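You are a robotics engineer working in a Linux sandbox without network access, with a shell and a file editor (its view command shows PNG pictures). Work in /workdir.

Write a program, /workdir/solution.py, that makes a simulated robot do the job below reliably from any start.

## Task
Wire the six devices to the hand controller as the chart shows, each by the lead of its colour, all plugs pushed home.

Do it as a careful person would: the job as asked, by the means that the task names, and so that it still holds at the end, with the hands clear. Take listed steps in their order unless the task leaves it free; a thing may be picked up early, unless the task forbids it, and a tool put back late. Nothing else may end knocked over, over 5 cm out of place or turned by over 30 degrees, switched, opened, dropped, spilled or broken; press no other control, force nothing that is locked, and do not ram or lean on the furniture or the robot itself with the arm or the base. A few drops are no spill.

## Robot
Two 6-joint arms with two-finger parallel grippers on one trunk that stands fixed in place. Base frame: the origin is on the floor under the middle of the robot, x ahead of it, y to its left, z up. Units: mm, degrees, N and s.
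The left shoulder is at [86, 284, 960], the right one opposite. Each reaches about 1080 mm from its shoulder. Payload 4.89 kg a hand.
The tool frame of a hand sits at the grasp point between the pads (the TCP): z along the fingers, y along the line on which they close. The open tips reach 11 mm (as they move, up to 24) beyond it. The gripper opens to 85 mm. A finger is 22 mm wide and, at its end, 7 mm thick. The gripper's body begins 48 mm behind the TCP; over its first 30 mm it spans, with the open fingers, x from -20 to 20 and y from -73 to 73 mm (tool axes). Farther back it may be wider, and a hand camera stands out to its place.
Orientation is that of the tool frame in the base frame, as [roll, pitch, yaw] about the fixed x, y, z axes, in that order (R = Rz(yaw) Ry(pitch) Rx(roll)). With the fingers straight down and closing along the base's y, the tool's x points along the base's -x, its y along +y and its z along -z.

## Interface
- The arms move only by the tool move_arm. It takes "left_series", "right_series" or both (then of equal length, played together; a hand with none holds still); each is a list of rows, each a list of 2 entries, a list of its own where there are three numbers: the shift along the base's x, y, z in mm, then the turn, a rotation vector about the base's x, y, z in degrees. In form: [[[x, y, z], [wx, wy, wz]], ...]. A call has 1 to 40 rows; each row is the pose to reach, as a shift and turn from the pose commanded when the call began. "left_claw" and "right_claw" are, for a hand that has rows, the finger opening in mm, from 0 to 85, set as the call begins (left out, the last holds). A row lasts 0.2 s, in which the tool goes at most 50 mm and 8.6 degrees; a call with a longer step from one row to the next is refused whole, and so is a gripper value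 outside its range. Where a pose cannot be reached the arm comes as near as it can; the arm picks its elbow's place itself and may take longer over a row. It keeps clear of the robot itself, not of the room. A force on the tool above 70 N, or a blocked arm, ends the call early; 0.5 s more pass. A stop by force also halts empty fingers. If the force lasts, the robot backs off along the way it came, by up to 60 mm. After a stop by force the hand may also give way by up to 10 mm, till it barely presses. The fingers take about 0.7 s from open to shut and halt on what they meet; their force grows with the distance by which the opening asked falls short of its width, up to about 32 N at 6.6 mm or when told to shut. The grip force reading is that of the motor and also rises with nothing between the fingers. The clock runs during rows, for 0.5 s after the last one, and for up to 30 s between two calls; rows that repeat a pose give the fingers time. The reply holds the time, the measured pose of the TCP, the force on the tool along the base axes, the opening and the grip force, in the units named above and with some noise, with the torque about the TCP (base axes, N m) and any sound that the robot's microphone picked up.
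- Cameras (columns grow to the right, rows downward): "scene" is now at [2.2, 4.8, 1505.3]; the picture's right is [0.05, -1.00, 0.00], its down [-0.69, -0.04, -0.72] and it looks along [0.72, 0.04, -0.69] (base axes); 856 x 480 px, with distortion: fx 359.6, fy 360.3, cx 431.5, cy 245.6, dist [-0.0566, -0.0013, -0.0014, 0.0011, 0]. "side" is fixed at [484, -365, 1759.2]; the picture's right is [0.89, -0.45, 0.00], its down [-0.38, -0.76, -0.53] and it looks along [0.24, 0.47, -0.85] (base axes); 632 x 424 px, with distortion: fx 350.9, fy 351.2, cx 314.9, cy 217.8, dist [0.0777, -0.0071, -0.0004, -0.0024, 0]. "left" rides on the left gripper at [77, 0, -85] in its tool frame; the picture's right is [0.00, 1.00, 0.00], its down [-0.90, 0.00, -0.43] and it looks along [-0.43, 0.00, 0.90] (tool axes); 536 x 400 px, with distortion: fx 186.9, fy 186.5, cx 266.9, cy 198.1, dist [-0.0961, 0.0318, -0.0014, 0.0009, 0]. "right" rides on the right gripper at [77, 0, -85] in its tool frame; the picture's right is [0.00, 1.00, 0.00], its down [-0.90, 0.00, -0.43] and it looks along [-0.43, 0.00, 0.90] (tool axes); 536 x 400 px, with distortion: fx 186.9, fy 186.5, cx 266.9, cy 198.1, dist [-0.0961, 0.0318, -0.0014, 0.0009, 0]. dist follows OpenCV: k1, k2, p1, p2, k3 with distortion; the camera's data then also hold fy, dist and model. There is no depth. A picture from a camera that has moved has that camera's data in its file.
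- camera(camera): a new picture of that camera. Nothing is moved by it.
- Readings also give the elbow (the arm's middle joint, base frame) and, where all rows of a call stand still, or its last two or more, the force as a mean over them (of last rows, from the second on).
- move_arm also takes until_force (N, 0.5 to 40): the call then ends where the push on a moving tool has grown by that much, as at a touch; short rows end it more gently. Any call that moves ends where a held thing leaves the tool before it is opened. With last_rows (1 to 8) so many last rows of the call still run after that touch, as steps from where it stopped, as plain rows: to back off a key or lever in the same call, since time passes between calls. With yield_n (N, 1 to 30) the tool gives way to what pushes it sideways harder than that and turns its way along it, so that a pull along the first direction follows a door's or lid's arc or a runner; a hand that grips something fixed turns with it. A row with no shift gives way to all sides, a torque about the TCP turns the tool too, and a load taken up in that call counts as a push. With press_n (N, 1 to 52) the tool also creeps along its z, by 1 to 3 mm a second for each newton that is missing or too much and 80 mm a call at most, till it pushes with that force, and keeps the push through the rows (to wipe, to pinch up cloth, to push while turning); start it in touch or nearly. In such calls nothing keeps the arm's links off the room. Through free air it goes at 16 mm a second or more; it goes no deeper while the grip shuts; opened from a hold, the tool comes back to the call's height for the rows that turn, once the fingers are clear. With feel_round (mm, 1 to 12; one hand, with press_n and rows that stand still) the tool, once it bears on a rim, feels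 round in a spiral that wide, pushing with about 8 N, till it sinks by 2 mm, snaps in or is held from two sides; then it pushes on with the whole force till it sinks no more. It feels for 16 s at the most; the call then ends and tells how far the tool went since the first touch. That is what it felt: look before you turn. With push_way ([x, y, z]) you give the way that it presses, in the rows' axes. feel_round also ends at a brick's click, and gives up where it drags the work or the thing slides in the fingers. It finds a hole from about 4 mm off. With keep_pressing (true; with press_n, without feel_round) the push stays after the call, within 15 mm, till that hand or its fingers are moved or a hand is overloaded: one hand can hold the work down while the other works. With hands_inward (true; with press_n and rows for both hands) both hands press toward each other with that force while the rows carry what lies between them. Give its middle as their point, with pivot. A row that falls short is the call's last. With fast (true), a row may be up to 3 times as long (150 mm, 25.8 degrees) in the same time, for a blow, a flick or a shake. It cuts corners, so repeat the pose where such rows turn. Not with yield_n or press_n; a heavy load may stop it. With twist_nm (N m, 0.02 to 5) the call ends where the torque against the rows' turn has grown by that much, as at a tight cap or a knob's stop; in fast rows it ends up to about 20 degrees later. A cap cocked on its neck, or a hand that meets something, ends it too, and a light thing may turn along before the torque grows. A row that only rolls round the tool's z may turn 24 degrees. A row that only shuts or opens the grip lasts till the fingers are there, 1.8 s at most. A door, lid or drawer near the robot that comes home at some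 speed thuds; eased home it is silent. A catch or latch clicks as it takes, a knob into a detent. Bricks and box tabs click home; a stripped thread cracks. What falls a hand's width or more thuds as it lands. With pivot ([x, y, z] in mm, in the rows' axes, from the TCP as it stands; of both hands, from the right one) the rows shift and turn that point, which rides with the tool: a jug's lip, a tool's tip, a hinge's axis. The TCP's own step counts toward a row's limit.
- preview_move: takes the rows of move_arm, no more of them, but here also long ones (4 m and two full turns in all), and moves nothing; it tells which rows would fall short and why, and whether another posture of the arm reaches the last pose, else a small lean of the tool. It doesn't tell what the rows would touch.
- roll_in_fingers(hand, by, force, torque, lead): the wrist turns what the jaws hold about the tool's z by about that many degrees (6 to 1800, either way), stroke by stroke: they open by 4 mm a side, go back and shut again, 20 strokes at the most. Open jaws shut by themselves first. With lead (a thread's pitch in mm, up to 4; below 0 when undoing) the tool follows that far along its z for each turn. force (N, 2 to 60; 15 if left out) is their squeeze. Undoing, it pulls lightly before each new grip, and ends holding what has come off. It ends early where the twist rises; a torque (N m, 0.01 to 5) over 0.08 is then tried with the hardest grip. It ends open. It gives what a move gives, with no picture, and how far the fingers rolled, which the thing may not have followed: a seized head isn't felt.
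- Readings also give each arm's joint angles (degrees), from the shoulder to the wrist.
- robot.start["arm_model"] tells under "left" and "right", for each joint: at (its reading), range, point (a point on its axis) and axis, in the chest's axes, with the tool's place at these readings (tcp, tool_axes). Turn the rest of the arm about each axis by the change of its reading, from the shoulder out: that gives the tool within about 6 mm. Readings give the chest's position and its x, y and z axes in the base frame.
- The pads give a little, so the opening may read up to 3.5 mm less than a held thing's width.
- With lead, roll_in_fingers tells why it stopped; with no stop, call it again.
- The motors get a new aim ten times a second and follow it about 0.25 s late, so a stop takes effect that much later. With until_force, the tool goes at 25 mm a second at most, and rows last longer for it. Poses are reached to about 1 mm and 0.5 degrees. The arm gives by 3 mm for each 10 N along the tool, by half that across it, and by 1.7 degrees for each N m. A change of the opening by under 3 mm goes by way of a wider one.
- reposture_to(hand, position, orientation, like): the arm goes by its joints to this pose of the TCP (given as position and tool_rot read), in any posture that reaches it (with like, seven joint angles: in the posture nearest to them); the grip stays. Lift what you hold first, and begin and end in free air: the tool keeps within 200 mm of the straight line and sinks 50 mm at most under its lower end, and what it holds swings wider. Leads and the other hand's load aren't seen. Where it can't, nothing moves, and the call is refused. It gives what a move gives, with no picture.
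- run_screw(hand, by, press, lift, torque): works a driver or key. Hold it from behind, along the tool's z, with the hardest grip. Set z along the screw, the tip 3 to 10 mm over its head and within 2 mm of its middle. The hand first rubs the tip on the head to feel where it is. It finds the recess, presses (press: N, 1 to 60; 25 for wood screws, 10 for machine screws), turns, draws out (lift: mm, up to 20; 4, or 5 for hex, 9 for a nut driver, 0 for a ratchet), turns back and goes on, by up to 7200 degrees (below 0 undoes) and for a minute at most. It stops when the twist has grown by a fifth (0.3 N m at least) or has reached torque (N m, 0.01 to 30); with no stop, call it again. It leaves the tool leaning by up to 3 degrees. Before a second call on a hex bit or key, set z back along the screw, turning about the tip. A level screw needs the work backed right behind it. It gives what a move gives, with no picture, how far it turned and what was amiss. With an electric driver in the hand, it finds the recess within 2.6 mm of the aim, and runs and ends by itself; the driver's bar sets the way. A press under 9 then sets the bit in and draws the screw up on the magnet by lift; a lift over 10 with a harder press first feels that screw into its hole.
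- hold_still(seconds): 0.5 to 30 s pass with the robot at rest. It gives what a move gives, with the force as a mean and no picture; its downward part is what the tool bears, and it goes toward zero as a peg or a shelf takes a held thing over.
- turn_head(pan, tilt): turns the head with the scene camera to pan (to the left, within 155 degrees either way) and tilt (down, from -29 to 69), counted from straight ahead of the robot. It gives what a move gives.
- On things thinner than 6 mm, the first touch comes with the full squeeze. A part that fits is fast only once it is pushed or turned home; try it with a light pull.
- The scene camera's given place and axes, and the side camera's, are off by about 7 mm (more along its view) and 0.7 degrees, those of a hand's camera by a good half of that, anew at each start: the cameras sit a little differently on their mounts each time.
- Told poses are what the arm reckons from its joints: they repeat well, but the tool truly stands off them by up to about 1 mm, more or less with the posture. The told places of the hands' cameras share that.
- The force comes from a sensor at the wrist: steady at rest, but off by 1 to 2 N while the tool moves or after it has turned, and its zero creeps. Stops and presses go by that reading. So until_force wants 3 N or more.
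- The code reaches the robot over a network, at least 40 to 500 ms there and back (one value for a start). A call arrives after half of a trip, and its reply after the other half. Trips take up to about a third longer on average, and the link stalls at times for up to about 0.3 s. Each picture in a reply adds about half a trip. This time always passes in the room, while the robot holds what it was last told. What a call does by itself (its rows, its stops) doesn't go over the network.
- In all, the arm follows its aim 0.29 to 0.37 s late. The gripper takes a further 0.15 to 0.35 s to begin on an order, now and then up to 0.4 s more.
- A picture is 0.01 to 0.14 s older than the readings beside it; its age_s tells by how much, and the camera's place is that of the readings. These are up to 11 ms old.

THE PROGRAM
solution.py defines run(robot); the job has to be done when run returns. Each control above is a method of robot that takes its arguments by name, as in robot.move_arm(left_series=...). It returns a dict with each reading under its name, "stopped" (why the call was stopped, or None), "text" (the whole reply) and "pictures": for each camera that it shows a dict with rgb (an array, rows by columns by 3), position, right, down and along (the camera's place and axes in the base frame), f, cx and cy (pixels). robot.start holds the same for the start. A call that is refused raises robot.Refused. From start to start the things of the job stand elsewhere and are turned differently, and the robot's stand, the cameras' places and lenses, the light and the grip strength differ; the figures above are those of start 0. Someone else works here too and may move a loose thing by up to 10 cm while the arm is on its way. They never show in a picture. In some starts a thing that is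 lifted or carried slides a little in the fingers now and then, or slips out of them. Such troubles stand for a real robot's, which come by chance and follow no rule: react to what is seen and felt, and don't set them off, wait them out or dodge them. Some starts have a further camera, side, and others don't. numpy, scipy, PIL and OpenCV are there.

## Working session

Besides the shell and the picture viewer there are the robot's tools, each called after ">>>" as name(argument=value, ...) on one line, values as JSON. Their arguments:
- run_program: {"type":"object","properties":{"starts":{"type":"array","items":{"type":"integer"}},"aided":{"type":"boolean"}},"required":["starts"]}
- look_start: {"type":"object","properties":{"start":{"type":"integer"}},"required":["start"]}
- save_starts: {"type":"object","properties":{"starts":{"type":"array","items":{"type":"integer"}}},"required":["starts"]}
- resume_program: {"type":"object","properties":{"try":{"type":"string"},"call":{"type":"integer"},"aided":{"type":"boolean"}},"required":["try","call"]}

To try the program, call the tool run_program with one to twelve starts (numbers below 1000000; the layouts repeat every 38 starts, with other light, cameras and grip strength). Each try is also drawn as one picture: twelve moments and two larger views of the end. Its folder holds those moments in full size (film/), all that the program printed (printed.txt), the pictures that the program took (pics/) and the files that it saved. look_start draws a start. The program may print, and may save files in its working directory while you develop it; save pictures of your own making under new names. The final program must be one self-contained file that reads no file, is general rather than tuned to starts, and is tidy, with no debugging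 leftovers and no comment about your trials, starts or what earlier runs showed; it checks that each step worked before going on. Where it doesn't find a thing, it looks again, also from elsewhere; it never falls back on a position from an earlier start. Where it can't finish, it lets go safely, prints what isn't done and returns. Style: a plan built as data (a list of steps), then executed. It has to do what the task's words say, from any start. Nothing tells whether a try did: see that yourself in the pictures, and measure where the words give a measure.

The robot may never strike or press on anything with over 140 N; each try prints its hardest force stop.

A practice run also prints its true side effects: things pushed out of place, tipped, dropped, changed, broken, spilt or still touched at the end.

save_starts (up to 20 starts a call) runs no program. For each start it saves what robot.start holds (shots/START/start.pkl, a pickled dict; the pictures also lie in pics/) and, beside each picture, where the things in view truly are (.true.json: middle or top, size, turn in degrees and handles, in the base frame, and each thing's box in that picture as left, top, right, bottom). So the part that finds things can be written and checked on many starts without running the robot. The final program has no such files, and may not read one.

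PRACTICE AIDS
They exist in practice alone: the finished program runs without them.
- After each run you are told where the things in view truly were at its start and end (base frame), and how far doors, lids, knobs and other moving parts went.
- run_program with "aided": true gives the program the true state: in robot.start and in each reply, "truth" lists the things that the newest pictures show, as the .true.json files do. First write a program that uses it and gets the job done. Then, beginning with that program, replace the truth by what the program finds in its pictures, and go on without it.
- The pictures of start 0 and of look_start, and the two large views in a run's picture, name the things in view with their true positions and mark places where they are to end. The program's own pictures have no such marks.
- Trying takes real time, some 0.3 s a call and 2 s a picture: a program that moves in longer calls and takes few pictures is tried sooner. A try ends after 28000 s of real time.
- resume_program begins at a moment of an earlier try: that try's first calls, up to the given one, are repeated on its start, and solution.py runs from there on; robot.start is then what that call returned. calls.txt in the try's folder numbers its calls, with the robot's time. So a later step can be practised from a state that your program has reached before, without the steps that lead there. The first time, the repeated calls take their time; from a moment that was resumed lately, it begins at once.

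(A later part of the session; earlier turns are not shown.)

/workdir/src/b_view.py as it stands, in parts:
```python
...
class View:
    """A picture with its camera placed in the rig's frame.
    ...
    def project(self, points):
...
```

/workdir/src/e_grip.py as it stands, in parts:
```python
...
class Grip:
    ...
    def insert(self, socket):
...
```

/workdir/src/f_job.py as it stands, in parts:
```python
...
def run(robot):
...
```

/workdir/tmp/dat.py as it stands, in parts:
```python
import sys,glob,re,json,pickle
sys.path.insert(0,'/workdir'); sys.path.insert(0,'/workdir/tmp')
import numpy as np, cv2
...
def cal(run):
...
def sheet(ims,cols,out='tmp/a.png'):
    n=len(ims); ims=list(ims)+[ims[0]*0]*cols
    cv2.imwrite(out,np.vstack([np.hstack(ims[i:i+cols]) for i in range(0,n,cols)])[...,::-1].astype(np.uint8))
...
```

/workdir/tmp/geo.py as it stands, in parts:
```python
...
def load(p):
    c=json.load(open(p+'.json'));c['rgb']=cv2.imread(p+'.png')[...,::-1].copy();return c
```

>>> run_program(starts=[0,1,2,8,28,34], aided=true)

```text
start 0: the program ran to its end; ended at 556 s after 259 calls; force stops 0; side effects: none; picture: runs/010_start0/film.png
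truly, at the start (base frame, mm): yellow lead middle [804.0, -214.0, 743.0]; yellow plug middle [898.0, -218.0, 746.0], turned -105.0 degrees; yellow plug middle [935.0, -263.0, 746.0], turned -98.0 degrees; blue lead middle [829.0, 420.0, 743.0]; blue plug middle [919.0, 423.0, 747.0], turned -76.0 degrees; blue plug middle [964.0, 469.0, 747.0], turned -76.0 degrees; white lead middle [823.0, 657.0, 742.0]; white plug middle [901.0, 615.0, 745.0], turned -105.0 degrees; white plug middle [963.0, 634.0, 745.0], turned -105.0 degrees; black lead middle [807.0, -159.0, 743.0]; black plug middle [883.0, -120.0, 745.0], turned -76.0 degrees; black plug middle [948.0, -135.0, 745.0], turned -80.0 degrees; green lead middle [670.0, 521.0, 742.0]; green plug middle [760.0, 511.0, 746.0], turned -84.0 degrees; green plug middle [811.0, 550.0, 746.0], turned -84.0 degrees; red lead middle [656.0, -311.0, 742.0]
truly, at the end (base frame, mm): yellow lead middle [722.0, 266.0, 771.0]; yellow plug middle [777.0, 173.0, 772.0], turned -91.0 degrees; yellow plug middle [841.0, 339.0, 825.0], turned -90.0 degrees; blue lead middle [706.0, 272.0, 776.0]; blue plug middle [841.0, 263.0, 825.0], turned -90.0 degrees; blue plug middle [772.0, 265.0, 773.0], turned -90.0 degrees; white lead middle [721.0, 133.0, 774.0]; white plug middle [839.0, 187.0, 825.0], turned -90.0 degrees; white plug middle [775.0, 80.0, 772.0], turned -90.0 degrees; black lead middle [807.0, -183.0, 742.0]; black plug middle [880.0, -131.0, 745.0], turned -69.0 degrees; black plug middle [943.0, -143.0, 745.0], turned -68.0 degrees; green lead middle [707.0, 50.0, 773.0]; green plug middle [777.0, 35.0, 772.0], turned -90.0 degrees; green plug middle [841.0, 36.0, 825.0], turned -90.0 degrees; red lead middle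 [704.0, 39.0, 783.0]
WRIST: no black plug can be gripped
WRIST: no black plug can be gripped
WRIST: no black plug can be gripped
WRIST: left open
WRIST CAMERA: no black plug can be gripped
WRIST CAMERA: no black plug can be gripped
WRIST CAMERA: no black plug can be gripped
WRIST CAMERA: left open
FORCE: the plug stopped 13 mm short of home in FORCE
clock 555.2 calls 259

start 1: the program ran to its end; ended at 577 s after 270 calls; force stops 0; side effects: none; picture: runs/010_start1/film.png
truly, at the start (base frame, mm): yellow lead middle [633.0, -459.0, 742.0]; yellow plug middle [714.0, -419.0, 746.0], turned -77.0 degrees; yellow plug middle [775.0, -439.0, 746.0], turned -77.0 degrees; blue lead middle [776.0, 236.0, 743.0]; blue plug middle [866.0, 239.0, 747.0], turned -75.0 degrees; blue plug middle [910.0, 286.0, 747.0], turned -75.0 degrees; white lead middle [736.0, 483.0, 742.0]; white plug middle [806.0, 429.0, 745.0], turned -114.0 degrees; white plug middle [870.0, 438.0, 745.0], turned -114.0 degrees; black lead middle [694.0, -355.0, 742.0]; black plug middle [776.0, -320.0, 745.0], turned -80.0 degrees; black plug middle [836.0, -344.0, 745.0], turned -80.0 degrees; green lead middle [679.0, 292.0, 742.0]; green plug middle [769.0, 293.0, 746.0], turned -76.0 degrees; green plug middle [815.0, 339.0, 746.0], turned -76.0 degrees; red lead middle [799.0, -528.0, 742.0]
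truly, at the end (base frame, mm): yellow lead middle [725.0, 63.0, 770.0]; yellow plug middle [777.0, -27.0, 772.0], turned -90.0 degrees; yellow plug middle [841.0, 140.0, 825.0], turned -90.0 degrees; blue lead middle [715.0, 88.0, 773.0]; blue plug middle [840.0, 64.0, 824.0], turned -90.0 degrees; blue plug middle [777.0, 65.0, 772.0], turned -90.0 degrees; white lead middle [659.0, -7.0, 746.0]; white plug middle [839.0, -12.0, 825.0], turned -90.0 degrees; white plug middle [573.0, 6.0, 583.0], turned 37.0 degrees; black lead middle [675.0, -60.0, 746.0]; black plug middle [774.0, 19.0, 771.0], turned -90.0 degrees; black plug middle [758.0, -207.0, 745.0], turned -145.0 degrees; green lead middle [708.0, -149.0, 771.0]; green plug middle [777.0, -165.0, 772.0], turned -90.0 degrees; green plug middle [841.0, -164.0, 825.0], turned -90.0 degrees; red lead middle [704.0, -160.0, 780.0]
WRIST CAMERA: no black plug can be gripped
WRIST CAMERA: no black plug can be gripped
WRIST CAMERA: no black plug can be gripped
WRIST CAMERA: left open
PALM: no loose white plug is seen
PALM: no loose white plug is seen
PALM: no loose white plug is seen
PALM: left open
clock 576.6 calls 270

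start 2: the program ran to its end; ended at 571 s after 290 calls; force stops 0; side effects: none; picture: runs/010_start2/film.png
truly, at the start (base frame, mm): yellow lead middle [835.0, -452.0, 743.0]; yellow plug middle [914.0, -410.0, 746.0], turned -77.0 degrees; yellow plug middle [977.0, -428.0, 746.0], turned -75.0 degrees; blue lead middle [673.0, 220.0, 742.0]; blue plug middle [763.0, 219.0, 747.0], turned -78.0 degrees; blue plug middle [810.0, 264.0, 747.0], turned -78.0 degrees; white lead middle [702.0, 397.0, 742.0]; white plug middle [782.0, 360.0, 745.0], turned -102.0 degrees; white plug middle [843.0, 382.0, 745.0], turned -102.0 degrees; black lead middle [803.0, -371.0, 742.0]; black plug middle [874.0, -318.0, 745.0], turned -67.0 degrees; black plug middle [938.0, -328.0, 745.0], turned -67.0 degrees; green lead middle [753.0, 324.0, 742.0]; green plug middle [842.0, 305.0, 746.0], turned -89.0 degrees; green plug middle [897.0, 340.0, 746.0], turned -89.0 degrees; red lead middle [798.0, -482.0, 743.0]
truly, at the end (base frame, mm): yellow lead middle [720.0, 64.0, 774.0]; yellow plug middle [777.0, -27.0, 772.0], turned -90.0 degrees; yellow plug middle [841.0, 140.0, 825.0], turned -90.0 degrees; blue lead middle [700.0, 72.0, 773.0]; blue plug middle [774.0, 65.0, 773.0], turned -90.0 degrees; blue plug middle [841.0, 63.0, 825.0], turned -90.0 degrees; white lead middle [721.0, -64.0, 776.0]; white plug middle [836.0, -13.0, 826.0], turned -90.0 degrees; white plug middle [774.0, -119.0, 772.0], turned -90.0 degrees; black lead middle [801.0, -367.0, 742.0]; black plug middle [874.0, -318.0, 745.0], turned -68.0 degrees; black plug middle [938.0, -328.0, 745.0], turned -67.0 degrees; green lead middle [707.0, -149.0, 771.0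]; green plug middle [777.0, -165.0, 772.0], turned -90.0 degrees; green plug middle [841.0, -164.0, 825.0], turned -90.0 degrees; red lead middle [702.0, -157.0, 779.0]
WRIST: no black plug can be gripped
WRIST: no black plug can be gripped
WRIST: no black plug can be gripped
WRIST: left open
WRIST CAMERA: no black plug can be gripped
WRIST CAMERA: no black plug can be gripped
WRIST CAMERA: no black plug can be gripped
WRIST CAMERA: left open
FORCE: the plug stopped 14 mm short of home in FORCE
PALM CAMERA: the plug stopped 8 mm short of home in PALM CAMERA
PALM CAMERA: the white plug is not where it was seen
clock 570.5 calls 290

start 8: the program ran to its end; ended at 567 s after 277 calls; force stops 0; side effects: none; picture: runs/010_start8/film.png
truly, at the start (base frame, mm): yellow lead middle [663.0, -436.0, 744.0]; yellow plug middle [727.0, -371.0, 746.0], turned -58.0 degrees; yellow plug middle [796.0, -379.0, 746.0], turned -62.0 degrees; blue lead middle [650.0, 259.0, 742.0]; blue plug middle [735.0, 230.0, 747.0], turned -96.0 degrees; blue plug middle [793.0, 257.0, 747.0], turned -96.0 degrees; white lead middle [754.0, 533.0, 742.0]; white plug middle [818.0, 472.0, 745.0], turned -121.0 degrees; white plug middle [883.0, 473.0, 745.0], turned -121.0 degrees; black lead middle [841.0, -301.0, 742.0]; black plug middle [929.0, -300.0, 745.0], turned -103.0 degrees; black plug middle [975.0, -345.0, 745.0], turned -103.0 degrees; green lead middle [822.0, 434.0, 742.0]; green plug middle [885.0, 370.0, 746.0], turned -127.0 degrees; green plug middle [949.0, 364.0, 746.0], turned -127.0 degrees; red lead middle [689.0, -460.0, 744.0]
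truly, at the end (base frame, mm): yellow lead middle [724.0, 114.0, 771.0]; yellow plug middle [777.0, 23.0, 772.0], turned -90.0 degrees; yellow plug middle [841.0, 190.0, 825.0], turned -90.0 degrees; blue lead middle [702.0, 130.0, 773.0]; blue plug middle [777.0, 115.0, 772.0], turned -90.0 degrees; blue plug middle [841.0, 114.0, 825.0], turned -90.0 degrees; white lead middle [754.0, 533.0, 742.0]; white plug middle [818.0, 472.0, 745.0], turned -121.0 degrees; white plug middle [883.0, 473.0, 745.0], turned -121.0 degrees; black lead middle [703.0, -37.0, 752.0]; black plug middle [650.0, -54.0, 749.0], turned 64.0 degrees; black plug middle [774.0, 69.0, 772.0], turned -90.0 degrees; green lead middle [669.0, -87.0, 750.0]; green plug middle [683.0, -112.0, 751.0], turned -92.0 degrees; green plug middle [777.0, -115.0, 772.0], turned -90.0 degrees; red lead middle [704.0, -116.0, 781.0]
TOUCH READER: the plug stopped 11 mm short of home in TOUCH READER
TOUCH READER: the grip on the green plug reads 16.8 mm
TOUCH READER: the grip on the green plug reads 16.8 mm
TOUCH READER: left open
PALM CAMERA: the white plug is not where it was seen
PALM CAMERA: the white plug is not where it was seen
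PALM CAMERA: the white plug is not where it was seen
PALM CAMERA: left open
PALM: the white plug is not where it was seen
PALM: the white plug is not where it was seen
PALM: the white plug is not where it was seen
PALM: left open
clock 566.4 calls 277

start 28: the program ran to its end; ended at 530 s after 254 calls; force stops 0; side effects: none; picture: runs/010_start28/film.png
truly, at the start (base frame, mm): yellow lead middle [629.0, -375.0, 742.0]; yellow plug middle [713.0, -342.0, 746.0], turned -81.0 degrees; yellow plug middle [772.0, -366.0, 746.0], turned -81.0 degrees; blue lead middle [747.0, 238.0, 745.0]; blue plug middle [827.0, 186.0, 747.0], turned -109.0 degrees; blue plug middle [886.0, 215.0, 747.0], turned -111.0 degrees; white lead middle [644.0, 299.0, 742.0]; white plug middle [724.0, 336.0, 745.0], turned -52.0 degrees; white plug middle [747.0, 396.0, 745.0], turned -52.0 degrees; black lead middle [761.0, -399.0, 742.0]; black plug middle [845.0, -364.0, 745.0], turned -88.0 degrees; black plug middle [902.0, -396.0, 745.0], turned -88.0 degrees; green lead middle [816.0, 233.0, 742.0]; green plug middle [901.0, 268.0, 746.0], turned -54.0 degrees; green plug middle [924.0, 327.0, 746.0], turned -57.0 degrees; red lead middle [854.0, -478.0, 742.0]
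truly, at the end (base frame, mm): yellow lead middle [722.0, 14.0, 772.0]; yellow plug middle [777.0, -77.0, 772.0], turned -90.0 degrees; yellow plug middle [841.0, 90.0, 825.0], turned -90.0 degrees; blue lead middle [687.0, 23.0, 765.0]; blue plug middle [777.0, 14.0, 772.0], turned -90.0 degrees; blue plug middle [821.0, 10.0, 803.0], turned -98.0 degrees; white lead middle [720.0, -116.0, 775.0]; white plug middle [838.0, -62.0, 825.0], turned -90.0 degrees; white plug middle [774.0, -169.0, 772.0], turned -90.0 degrees; black lead middle [707.0, -107.0, 767.0]; black plug middle [774.0, -31.0, 772.0], turned -90.0 degrees; black plug middle [838.0, -139.0, 825.0], turned -90.0 degrees; green lead middle [707.0, -199.0, 772.0]; green plug middle [777.0, -215.0, 772.0], turned -90.0 degrees; green plug middle [841.0, -214.0, 825.0], turned -90.0 degrees; red lead middle [704.0, -210.0, 783.0]
FORCE SENSOR: the blue plug is not where it was seen
FORCE SENSOR: no blue plug can be gripped
FORCE SENSOR: no blue plug can be gripped
FORCE SENSOR: left open
clock 530.0 calls 254

start 34: the program ran to its end; ended at 819 s after 411 calls; force stops 0; side effects: none; picture: runs/010_start34/film.png
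truly, at the start (base frame, mm): yellow lead middle [679.0, -317.0, 742.0]; yellow plug middle [767.0, -298.0, 746.0], turned -91.0 degrees; yellow plug middle [822.0, -333.0, 746.0], turned -91.0 degrees; blue lead middle [680.0, 382.0, 743.0]; blue plug middle [757.0, 336.0, 747.0], turned -108.0 degrees; blue plug middle [820.0, 351.0, 747.0], turned -108.0 degrees; white lead middle [768.0, 506.0, 744.0]; white plug middle [857.0, 505.0, 746.0], turned -75.0 degrees; white plug middle [902.0, 552.0, 745.0], turned -81.0 degrees; black lead middle [631.0, -195.0, 742.0]; black plug middle [719.0, -195.0, 745.0], turned -103.0 degrees; black plug middle [765.0, -240.0, 745.0], turned -103.0 degrees; green lead middle [786.0, 482.0, 744.0]; green plug middle [851.0, 422.0, 746.0], turned -120.0 degrees; green plug middle [918.0, 423.0, 746.0], turned -115.0 degrees; red lead middle [682.0, -387.0, 742.0]
truly, at the end (base frame, mm): yellow lead middle [726.0, 140.0, 778.0]; yellow plug middle [777.0, 73.0, 772.0], turned -90.0 degrees; yellow plug middle [841.0, 239.0, 825.0], turned -89.0 degrees; blue lead middle [702.0, 183.0, 773.0]; blue plug middle [776.0, 165.0, 771.0], turned -90.0 degrees; blue plug middle [839.0, 164.0, 826.0], turned -90.0 degrees; white lead middle [577.0, 85.0, 604.0]; white plug middle [659.0, 73.0, 749.0], turned -102.0 degrees; white plug middle [577.0, 94.0, 399.0], turned 18.0 degrees; black lead middle [714.0, 69.0, 766.0]; black plug middle [774.0, 119.0, 773.0], turned -91.0 degrees; black plug middle [838.0, 12.0, 824.0], turned -90.0 degrees; green lead middle [708.0, -48.0, 772.0]; green plug middle [777.0, -65.0, 772.0], turned -90.0 degrees; green plug middle [841.0, -64.0, 825.0], turned -90.0 degrees; red lead middle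 [704.0, -59.0, 782.0]
WRIST: the plug stopped 11 mm short of home in WRIST
WRIST: the left hand was stopped: stopped in row 9 (left hand): the held thing left the tool; the commanded pose is now the measured one
RING LIGHT: the plug stopped 17 mm short of home in RING LIGHT
PALM CAMERA: the plug stopped 10 mm short of home in PALM CAMERA
PALM CAMERA: the white plug is not where it was seen
PALM CAMERA: the white plug is not where it was seen
PALM CAMERA: left open
PALM: the white plug is not where it was seen
PALM: the white plug is not where it was seen
PALM: the white plug is not where it was seen
PALM: left open
clock 818.5 calls 411
```

```bash
cd /workdir; cat > tmp/sc.py <<'E'
"""sc.py end RUN... : last scene picture of each run; sc.py all RUN : all scene pictures"""
import sys,glob
sys.path.insert(0,'/workdir/tmp')
from dat import *
def scenes(run): return [f for f in sorted(glob.glob(run+'/pics/*scene.png'),key=lambda f:int(f.split('/')[-1].split('_')[0])) if '/000' not in f]
def crop(run,f,box,k):
    fr=cal(run)['left'][0]; v=S.View(load(f[:-4]),fr); u,w=v.project(np.array([-30,0,0.]))
    M=np.float32([[k,0,-k*(u-box[0])],[0,k,-k*(w-box[1])]])
    im=cv2.warpAffine(v.rgb,M,(int(2*box[0]*k),int((box[1]+box[2])*k)),flags=cv2.INTER_CUBIC)
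    im=np.clip(im*1.3,0,255).astype(np.uint8); cv2.putText(im,run.split('_')[-1]+' '+f.split('/')[-1][:3],(5,15),0,.5,(255,255,0),1); return im
if sys.argv[1]=='end':
    runs=[r for a in sys.argv[2:] for r in sorted(glob.glob('runs/'+a))]
    sheet([crop(r,scenes(r)[-1],(110,55,75),2.4) for r in runs],3)
else:
    ims=[crop('runs/'+a,f,(170,170,90),1.2) for a in sys.argv[2:] for f in scenes('runs/'+a)[1:]]
    sheet(ims,4)
E
python tmp/sc.py end '010_*'; cp tmp/a.png tmp/b.png; python tmp/sc.py all 010_start1 010_start28; grep -h -A3 "< find" runs/010*/log.txt | grep -E "find \[<[^>]*>\]" | cut -c1-100 | awk '{print $5,$6,$7,$9,$10}' | sort | column -c 200
```

```text
bash: column: command not found
```

View /workdir/tmp/b.png

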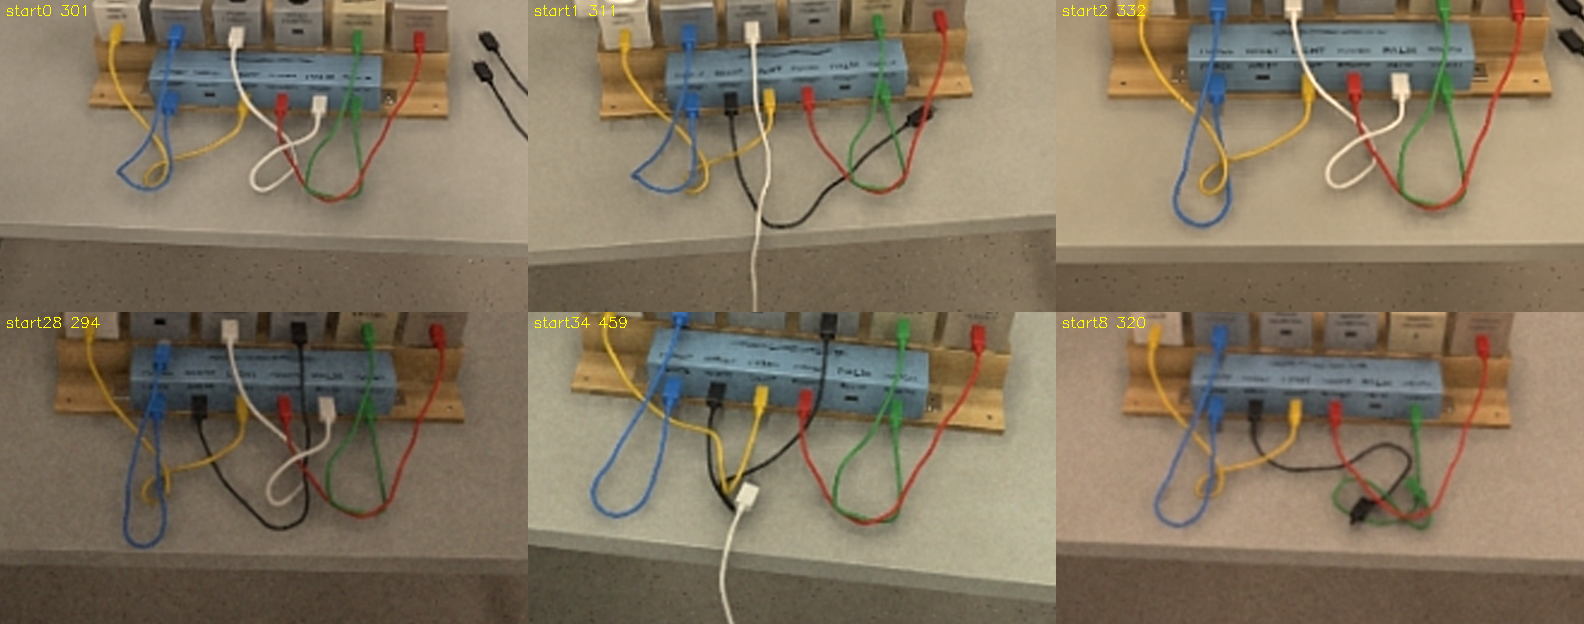

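View /workdir/tmp/a.png

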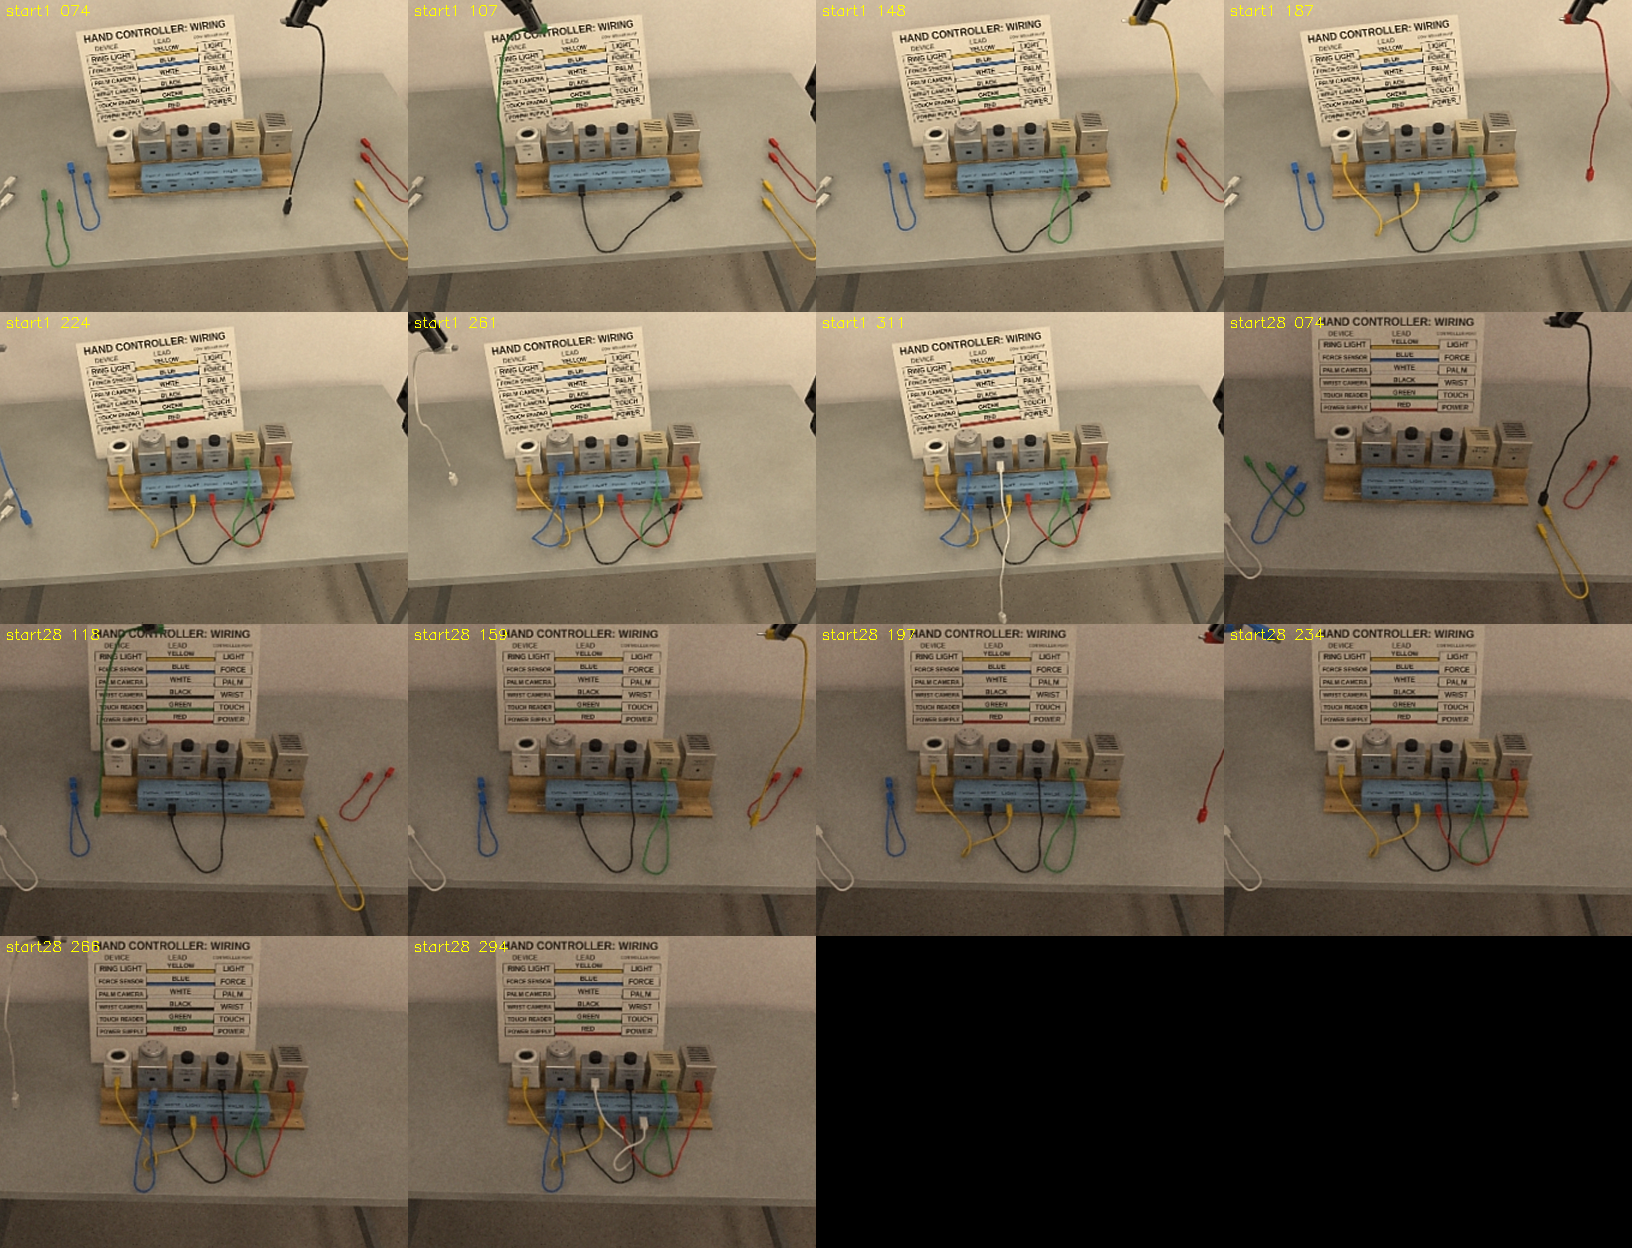

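```bash
cd /workdir; grep -h -E "find \[<[^>]*>\]" runs/010*/log.txt | sed -E 's/.*find \[<//; s/>\]//' | sort | awk '{printf "%-48s%s", $0, (NR%3?"":"\n")}'; echo; for s in 0 2 34; do echo == $s; grep -B16 "short of home" runs/010_start$s/log.txt | grep -E "true|examine \[|pick|pic |17}|!!" | cut -c1-170; done
```

```text
black [-145.4, 400.1, 5.5] y90 s0.89            black [-31.4, -156.3, 5.5] y-54 s0.87           black [-31.5, -156.2, 5.5] y-54 s0.87           
black [-31.7, -157.0, 5.5] y-54 s0.91           black [-66.7, -220.2, 5.5] y-98 s0.93           black [-68.5, -187.0, 5.5] y-70 s0.93           
blue [-32.5, 99.0, 7.0] y-20 s0.74              blue [-60.1, 391.6, 7.0] y69 s0.91              blue [-63.8, 370.1, 7.0] y106 s0.92             
blue [-72.7, 378.9, 7.0] y67 s0.92              blue [-74.8, 351.9, 7.0] y62 s0.92              blue [-83.8, 386.4, 7.0] y108 s0.91             
blue [41.2, 110.8, 7.0] y-7 s0.72               blue [63.1, 115.3, 7.0] y-10 s0.80              green [-108.5, -119.6, 6.0] y41 s0.75           
green [-108.9, -113.3, 6.0] y17 s0.83           green [-54.6, 129.7, 6.0] y50 s0.86             green [-60.5, 171.1, 6.0] y68 s0.89             
green [-61.8, 162.0, 6.0] y71 s0.89             green [-61.8, 170.4, 6.0] y72 s0.88             green [-63.9, 163.2, 6.0] y72 s0.88             
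green [-98.0, 158.7, 6.0] y120 s0.92            red [-43.6, -325.7, 6.5] y-74 s0.91             red [-50.7, -294.2, 6.5] y-67 s0.90             
red [-55.9, -293.3, 6.5] y-69 s0.85             red [-61.9, -298.0, 6.5] y-68 s0.89             red [-62.6, -295.5, 6.5] y-70 s0.90             
red [-78.3, -299.4, 6.5] y-75 s0.91             white [-129.8, 22.6, 5.5] y-12 s0.81            white [-129.8, 22.7, 5.5] y-12 s0.83            
white [-130.0, 22.8, 5.5] y-12 s0.81            white [-130.0, 22.9, 5.5] y-12 s0.81            white [-130.1, 22.9, 5.5] y-11 s0.80            
white [-65.6, 293.5, 5.5] y73 s0.83             white [-73.5, 278.8, 5.5] y70 s0.81             white [-90.1, 294.8, 5.5] y83 s0.80             
yellow [-100.1, 192.3, 6.0] y72 s0.86           yellow [-48.4, -259.7, 6.0] y-70 s0.91          yellow [-50.3, -250.5, 6.0] y-68 s0.92          
yellow [-50.9, -249.3, 6.0] y-68 s0.90          yellow [-56.8, -248.9, 6.0] y-67 s0.93          yellow [-62.5, -250.1, 6.0] y-71 s0.93          
yellow [-71.7, -258.2, 6.0] y-70 s0.92          
== 0
[172 352]    pic left <[170.5, 316.2, 64.8] y14 l20> w 30.0
[172 352]       true blue [173.2, 320.1, 6.9] 14.1 [16.0, 14.0, 53.0]
[172 352] < examine [<blue [171.9, 318.9, 7.0] y14 s0.93>, ]
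[172 352] > pick <left l20 c1.5> <blue [171.9, 318.9, 7.0] y14 s0.93>
[178 369]       true blue plug [-83.4, 383.2, 77.9]
[178 369]       true blue plug [-69.4, 339.2, 451.9]
[183 382]    pic left <[-34.3, 112.7, 30.0] y-0 l20> w 15.9
[183 382]       true blue [-31.6, 112.3, 31.9] -0.9 [16.0, 14.0, 53.0]
[184 385]    go l <[-29.5, 112.9, 29.9] y-1 l20> aim [-29.5, 112.9, 29.9] F [-1.6, 0.2, -0.7] w 15.9 {'step': 2, 'until_force': 17} the force on the tool changed by as mu
[185 387] !! insert the plug stopped 13 mm short of home in FORCE
== 2
[170 321]    pic left <[-29.6, 268.0, 65.0] y11 l20> w 30.4
[170 321]       true blue [-28.6, 269.8, 6.6] 12.1 [16.0, 14.0, 53.0]
[170 321] < examine [<blue [-29.7, 269.2, 7.0] y12 s0.92>, ]
[170 321] > pick <left l20 c1.5> <blue [-29.7, 269.2, 7.0] y12 s0.92>
[176 336]       true blue plug [-69.3, 340.1, 451.6]
[176 336]       true blue plug [-87.3, 369.0, 77.6]
[181 349]    pic left <[-34.4, 113.7, 30.4] y-0 l20> w 16.1
[181 349]       true blue [-32.3, 114.1, 30.6] 0.1 [16.0, 14.0, 53.0]
[182 352]    go l <[-29.8, 113.7, 29.6] y-0 l20> aim [-29.8, 113.7, 29.6] F [-2.1, 0.4, -0.5] w 16.1 {'step': 2, 'until_force': 17} the force on the tool changed by as mu
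[183 354] !! insert the plug stopped 14 mm short of home in FORCE
[224 436]    pic left <[-8.4, 408.8, 64.9] y-12 l20> w 31.5
[224 436]       true white [-8.0, 411.1, 4.6] -11.9 [17.0, 11.0, 49.0]
[224 436] < examine [<white [-8.2, 409.8, 5.5] y-12 s0.58>, ]
[224 436] > pick <left l20 c1.5> <white [-8.2, 409.8, 5.5] y-12 s0.58>
[230 451]       true white plug [-69.1, 268.1, 449.6]
[230 451]       true white plug [-117.3, 364.9, 82.6]
[235 464]    pic left <[34.0, 37.1, 84.7] y-0 l20> w 17.1
[235 464]       true white [33.9, 37.3, 84.6] 0.1 [17.0, 11.0, 49.0]
[236 466]    go l <[40.2, 36.5, 84.2] y-0 l20> aim [40.2, 36.5, 84.2] F [-2.0, 0.3, -0.4] w 16.8 {'step': 2, 'until_force': 17} the force on the tool changed by as much 
[237 468] !! insert the plug stopped 8 mm short of home in PALM CAMERA
== 34
[054 82]    pic right <[-72.1, -244.2, 64.6] y-13 l20> w 30.9
[054 82]       true black [-70.8, -244.1, 3.4] -12.9 [17.0, 11.0, 49.0]
[054 82] < examine [<black [-71.9, -244.1, 5.5] y-13 s0.91>, ]
[054 82] > pick <right l20 c1.5> <black [-71.9, -244.1, 5.5] y-13 s0.91>
[060 98]       true black plug [-69.5, -158.0, 448.4]
[060 98]       true black plug [-48.1, -308.0, 89.4]
[065 111]    pic right <[-31.0, 69.3, 31.8] y0 l20> w 17.2
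[065 111]       true black [-28.5, 70.1, 28.4] 0.1 [17.0, 11.0, 49.0]
[066 113]    go r <[-27.1, 69.7, 31.3] y0 l19> aim [-27.1, 69.7, 31.3] F [-1.0, 0.2, 0.0] w 16.8 {'step': 2, 'until_force': 17} the force on the tool changed by as much 
[067 115] !! insert the plug stopped 11 mm short of home in WRIST
[170 337]       true yellow [-52.0, -249.1, 4.4] -68.9 [12.0, 12.0, 54.0]
[173 346]    pic left <[-50.9, -246.5, 64.6] y-68 l20> w 25.6
[173 346]       true yellow [-51.1, -249.6, 5.3] -68.8 [12.0, 12.0, 54.0]
[173 346] < examine [<yellow [-51.0, -248.4, 6.0] y-68 s0.91>, ]
[173 346] > pick <left l20 c1.5> <yellow [-51.0, -248.4, 6.0] y-68 s0.91>
[180 361]    pic left <[28.2, 192.0, 84.2] y-0 l20> w 12.0
[180 361]       true yellow [32.3, 192.7, 84.3] 0.2 [12.0, 12.0, 54.0]
[181 363]    go l <[30.6, 192.0, 83.9] y0 l20> aim [30.6, 192.0, 83.9] F [-2.5, -0.5, -0.2] w 12.0 {'step': 2, 'until_force': 17} the force on the tool changed by as much
[182 365] !! insert the plug stopped 17 mm short of home in RING LIGHT
[278 570]    pic left <[67.6, 451.4, 66.5] y19 l20> w 30.9
[278 570]       true white [70.1, 452.0, 4.3] 18.2 [17.0, 11.0, 49.0]
[278 570] < examine [<white [70.8, 451.3, 5.5] y18 s0.78>, ]
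[278 570] > pick <left l20 c5.0> <white [70.8, 451.3, 5.5] y18 s0.78>
[284 586]       true white plug [-70.9, 267.4, 446.3]
[289 598]    pic left <[30.9, 39.1, 89.6] y0 l20> w 17.2
[289 598]       true white [33.3, 40.8, 83.3] 3.2 [17.0, 11.0, 49.0]
[290 601]    go l <[38.4, 38.8, 89.6] y0 l20> aim [38.4, 38.8, 89.6] F [-0.2, 0.5, 0.3] w 17.2 {'step': 2, 'until_force': 17} the force on the tool changed by as much 
[291 603] !! insert the plug stopped 10 mm short of home in PALM CAMERA
```

```bash
cd /workdir; sed -n '/connect  WRIST CAM/,/connect  LIGHT/p' runs/010_start8/log.txt | grep -E "true|< find|examine \[|pick|pic |17}|!!|heard|spot" | cut -c1-190; grep -A12 "connect  PALM CAM" runs/010_start8/log.txt | cut -c1-170;  grep -A14 "connect  FORCE SEN" runs/010_start28/log.txt | cut -c1-170; grep -h pop runs/010*/log.txt | cut -c1-200
```

```text
[071 126]    pic right <[-49.7, -190.4, 174.8] y0 l6> w 85.2
[071 126] < find [<black [-66.7, -220.2, 5.5] y-98 s0.93>]
[073 132]    pic right <[-65.9, -218.8, 64.9] y-98 l21> w 30.8
[073 132]       true black [-67.2, -221.3, 4.4] -97.9 [17.0, 11.0, 49.0]
[073 132] < examine [<black [-63.0, -208.1, 5.5] y75 s0.73>, ]
[073 132] > pick <right l20 c1.5> <black [-63.0, -208.1, 5.5] y75 s0.73>
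[080 151]    pic right <[33.5, -37.8, 84.5] y0 l20> w 17.2
[080 151]       true black [19.0, -37.6, 84.4] -178.9 [17.0, 11.0, 49.0]
[081 155]    go r <[53.4, -37.2, 87.2] y0 l20> aim [53.4, -37.2, 87.2] F [-2.7, 0.8, 1.8] w 17.2 {'step': 2, 'until_force': 17} the force on the tool changed by as much 
[087 166]    pic left <[120.3, 370.1, 175.0] y0 l15> w 85.2
[087 166]       true green [92.9, 371.5, 5.7] -36.9 [12.0, 12.0, 54.0]
[087 166] < find [<green [92.0, 372.9, 6.0] y-37 s0.90>, <green [155.8, 366.7, 6.0] y-36 s0.87>]
[089 170]    pic left <[155.0, 367.9, 65.0] y-37 l20> w 26.4
[089 170]       true green [156.9, 365.5, 5.7] -36.9 [12.0, 12.0, 54.0]
[089 170] < examine [<green [156.6, 366.4, 6.0] y-38 s0.88>, ]
[089 170] > pick <left l20 c1.5> <green [156.6, 366.4, 6.0] y-38 s0.88>
[095 186]       true green plug [-77.2, 116.1, 78.7]
[095 186]       true green plug [-70.2, 111.1, 449.7]
[100 199]    pic left <[-36.1, -114.6, 31.4] y0 l20> w 12.0
[100 199]       true green [-33.0, -114.9, 31.7] 0.1 [12.0, 12.0, 54.0]
[101 203]    go l <[-17.7, -115.1, 31.9] y0 l20> aim [-17.7, -115.1, 31.9] F [-1.8, 1.4, 1.6] w 12.0 {'step': 2, 'until_force': 17} the force on the tool changed by as much heard: snap
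[106 210]    pic left <[-50.0, 145.4, 174.9] y-0 l5> w 84.8
[106 210] < find [<green [-98.0, 158.7, 6.0] y120 s0.92>]
[109 217]    pic left <[-97.1, 158.3, 65.2] y120 l20> w 26.8
[109 217]       true green [-98.2, 158.3, 10.7] 122.1 [12.0, 12.0, 54.0]
[109 217] < examine [<green [-99.9, 159.2, 6.0] y118 s0.82>, ]
[109 217] > pick <left l20 c1.5> <green [-99.9, 159.2, 6.0] y118 s0.82>
[116 232]    pic left <[28.6, -113.7, 83.8] y0 l20> w 12.0
[116 232]       true green [28.0, -113.8, 88.7] 0.1 [12.0, 12.0, 54.0]
[117 235]    go l <[37.0, -114.1, 84.1] y0 l19> aim [37.0, -114.1, 84.1] F [-2.5, 0.5, 0.0] w 12.0 {'step': 2, 'until_force': 17} the force on the tool changed by as much 
[118 237] !! insert the plug stopped 11 mm short of home in TOUCH READER
[124 248]    pic left <[-49.1, 159.2, 175.2] y-0 l6> w 85.2
[124 248] < find [<green [-108.5, -119.6, 6.0] y41 s0.75>]
[127 256]    pic right <[-108.2, -119.8, 63.2] y41 l20> w 25.6
[127 256]       true green [-108.4, -113.1, 11.4] 6.1 [12.0, 12.0, 54.0]
[127 256] < examine [<green [-104.8, -112.5, 6.0] y9 s0.76>, ]
[127 256] > pick <right l20 c5.0> <green [-104.8, -112.5, 6.0] y9 s0.76>
[130 263] !! pick the grip on the green plug reads 16.8 mm
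[134 269]    pic right <[-49.3, -119.6, 173.9] y-0 l5> w 85.2
[134 269] < find [<green [-108.9, -113.3, 6.0] y17 s0.83>]
[136 273]    pic right <[-109.1, -113.1, 63.4] y16 l20> w 26.4
[136 273]       true green [-109.4, -111.9, 11.4] 0.1 [12.0, 12.0, 54.0]
[136 273] < examine [<green [-109.0, -113.2, 6.0] y14 s0.72>, ]
[136 273] > pick <right l20 c5.0> <green [-109.0, -113.2, 6.0] y14 s0.72>
[139 279] !! pick the grip on the green plug reads 16.8 mm
[243 511] > connect  PALM CAMERA
[243 511] > find  white
[246 516]    pic left <[75.9, 473.4, 176.0] y-0 l15> w 85.2
[246 516]       true white [92.8, 473.0, 4.7] -30.9 [17.0, 11.0, 49.0]
[246 516] < find [<white [92.7, 473.1, 5.5] y-31 s0.84>, <white [28.1, 472.1, 5.5] y-31 s0.84>]
[246 516] > examine <left l20 c1.5> <white [28.1, 472.1, 5.5] y-31 s0.84>
[247 519]    go l <[27.9, 473.3, 65.5] y-31 l20> aim [27.2, 472.6, 65.0] F [0.8, -0.9, -0.7] w 30.8 {'claw': 31, 'settle': 2}  
[248 519]    pic left <[27.9, 473.3, 65.5] y-31 l20> w 30.8
[248 519]       true white [27.8, 471.9, 4.7] -30.9 [17.0, 11.0, 49.0]
[248 519] !! examine the white plug is not where it was seen
[248 519] > let_go 
[248 519] > find  white
[251 524]    pic left <[76.0, 473.8, 175.3] y0 l15> w 85.2
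[206 431] > connect  FORCE SENSOR
[206 431] > find  blue
[209 435]    pic left <[-49.5, 375.5, 174.8] y0 l5> w 85.1
[211 438]    pic left <[-39.9, 300.1, 174.8] y0 l5> w 85.1
[211 438] < find [<blue [-32.5, 99.0, 7.0] y-20 s0.74>]
[211 438] > examine <left l20 c1.5> <blue [-32.5, 99.0, 7.0] y-20 s0.74>
[212 441]    go l <[-33.0, 99.9, 65.3] y-20 l20> aim [-33.4, 99.4, 65.0] F [-0.1, -0.1, 0.9] w 29.7 {'claw': 30, 'settle': 2}  
[213 441]    pic left <[-33.0, 99.9, 65.3] y-20 l20> w 29.7
[213 441]       true blue [-13.4, 114.7, 31.4] -0.1 [16.0, 14.0, 53.0]
[213 441] !! examine the blue plug is not where it was seen
[213 441] > let_go 
[213 441] > find  blue
[216 446]    pic left <[-17.6, 99.7, 175.0] y-0 l5> w 85.1
[216 446]       true blue [-13.4, 114.7, 31.4] -0.1 [16.0, 14.0, 53.0]
[216 446] < find [<blue [63.1, 115.3, 7.0] y-10 s0.80>]
```

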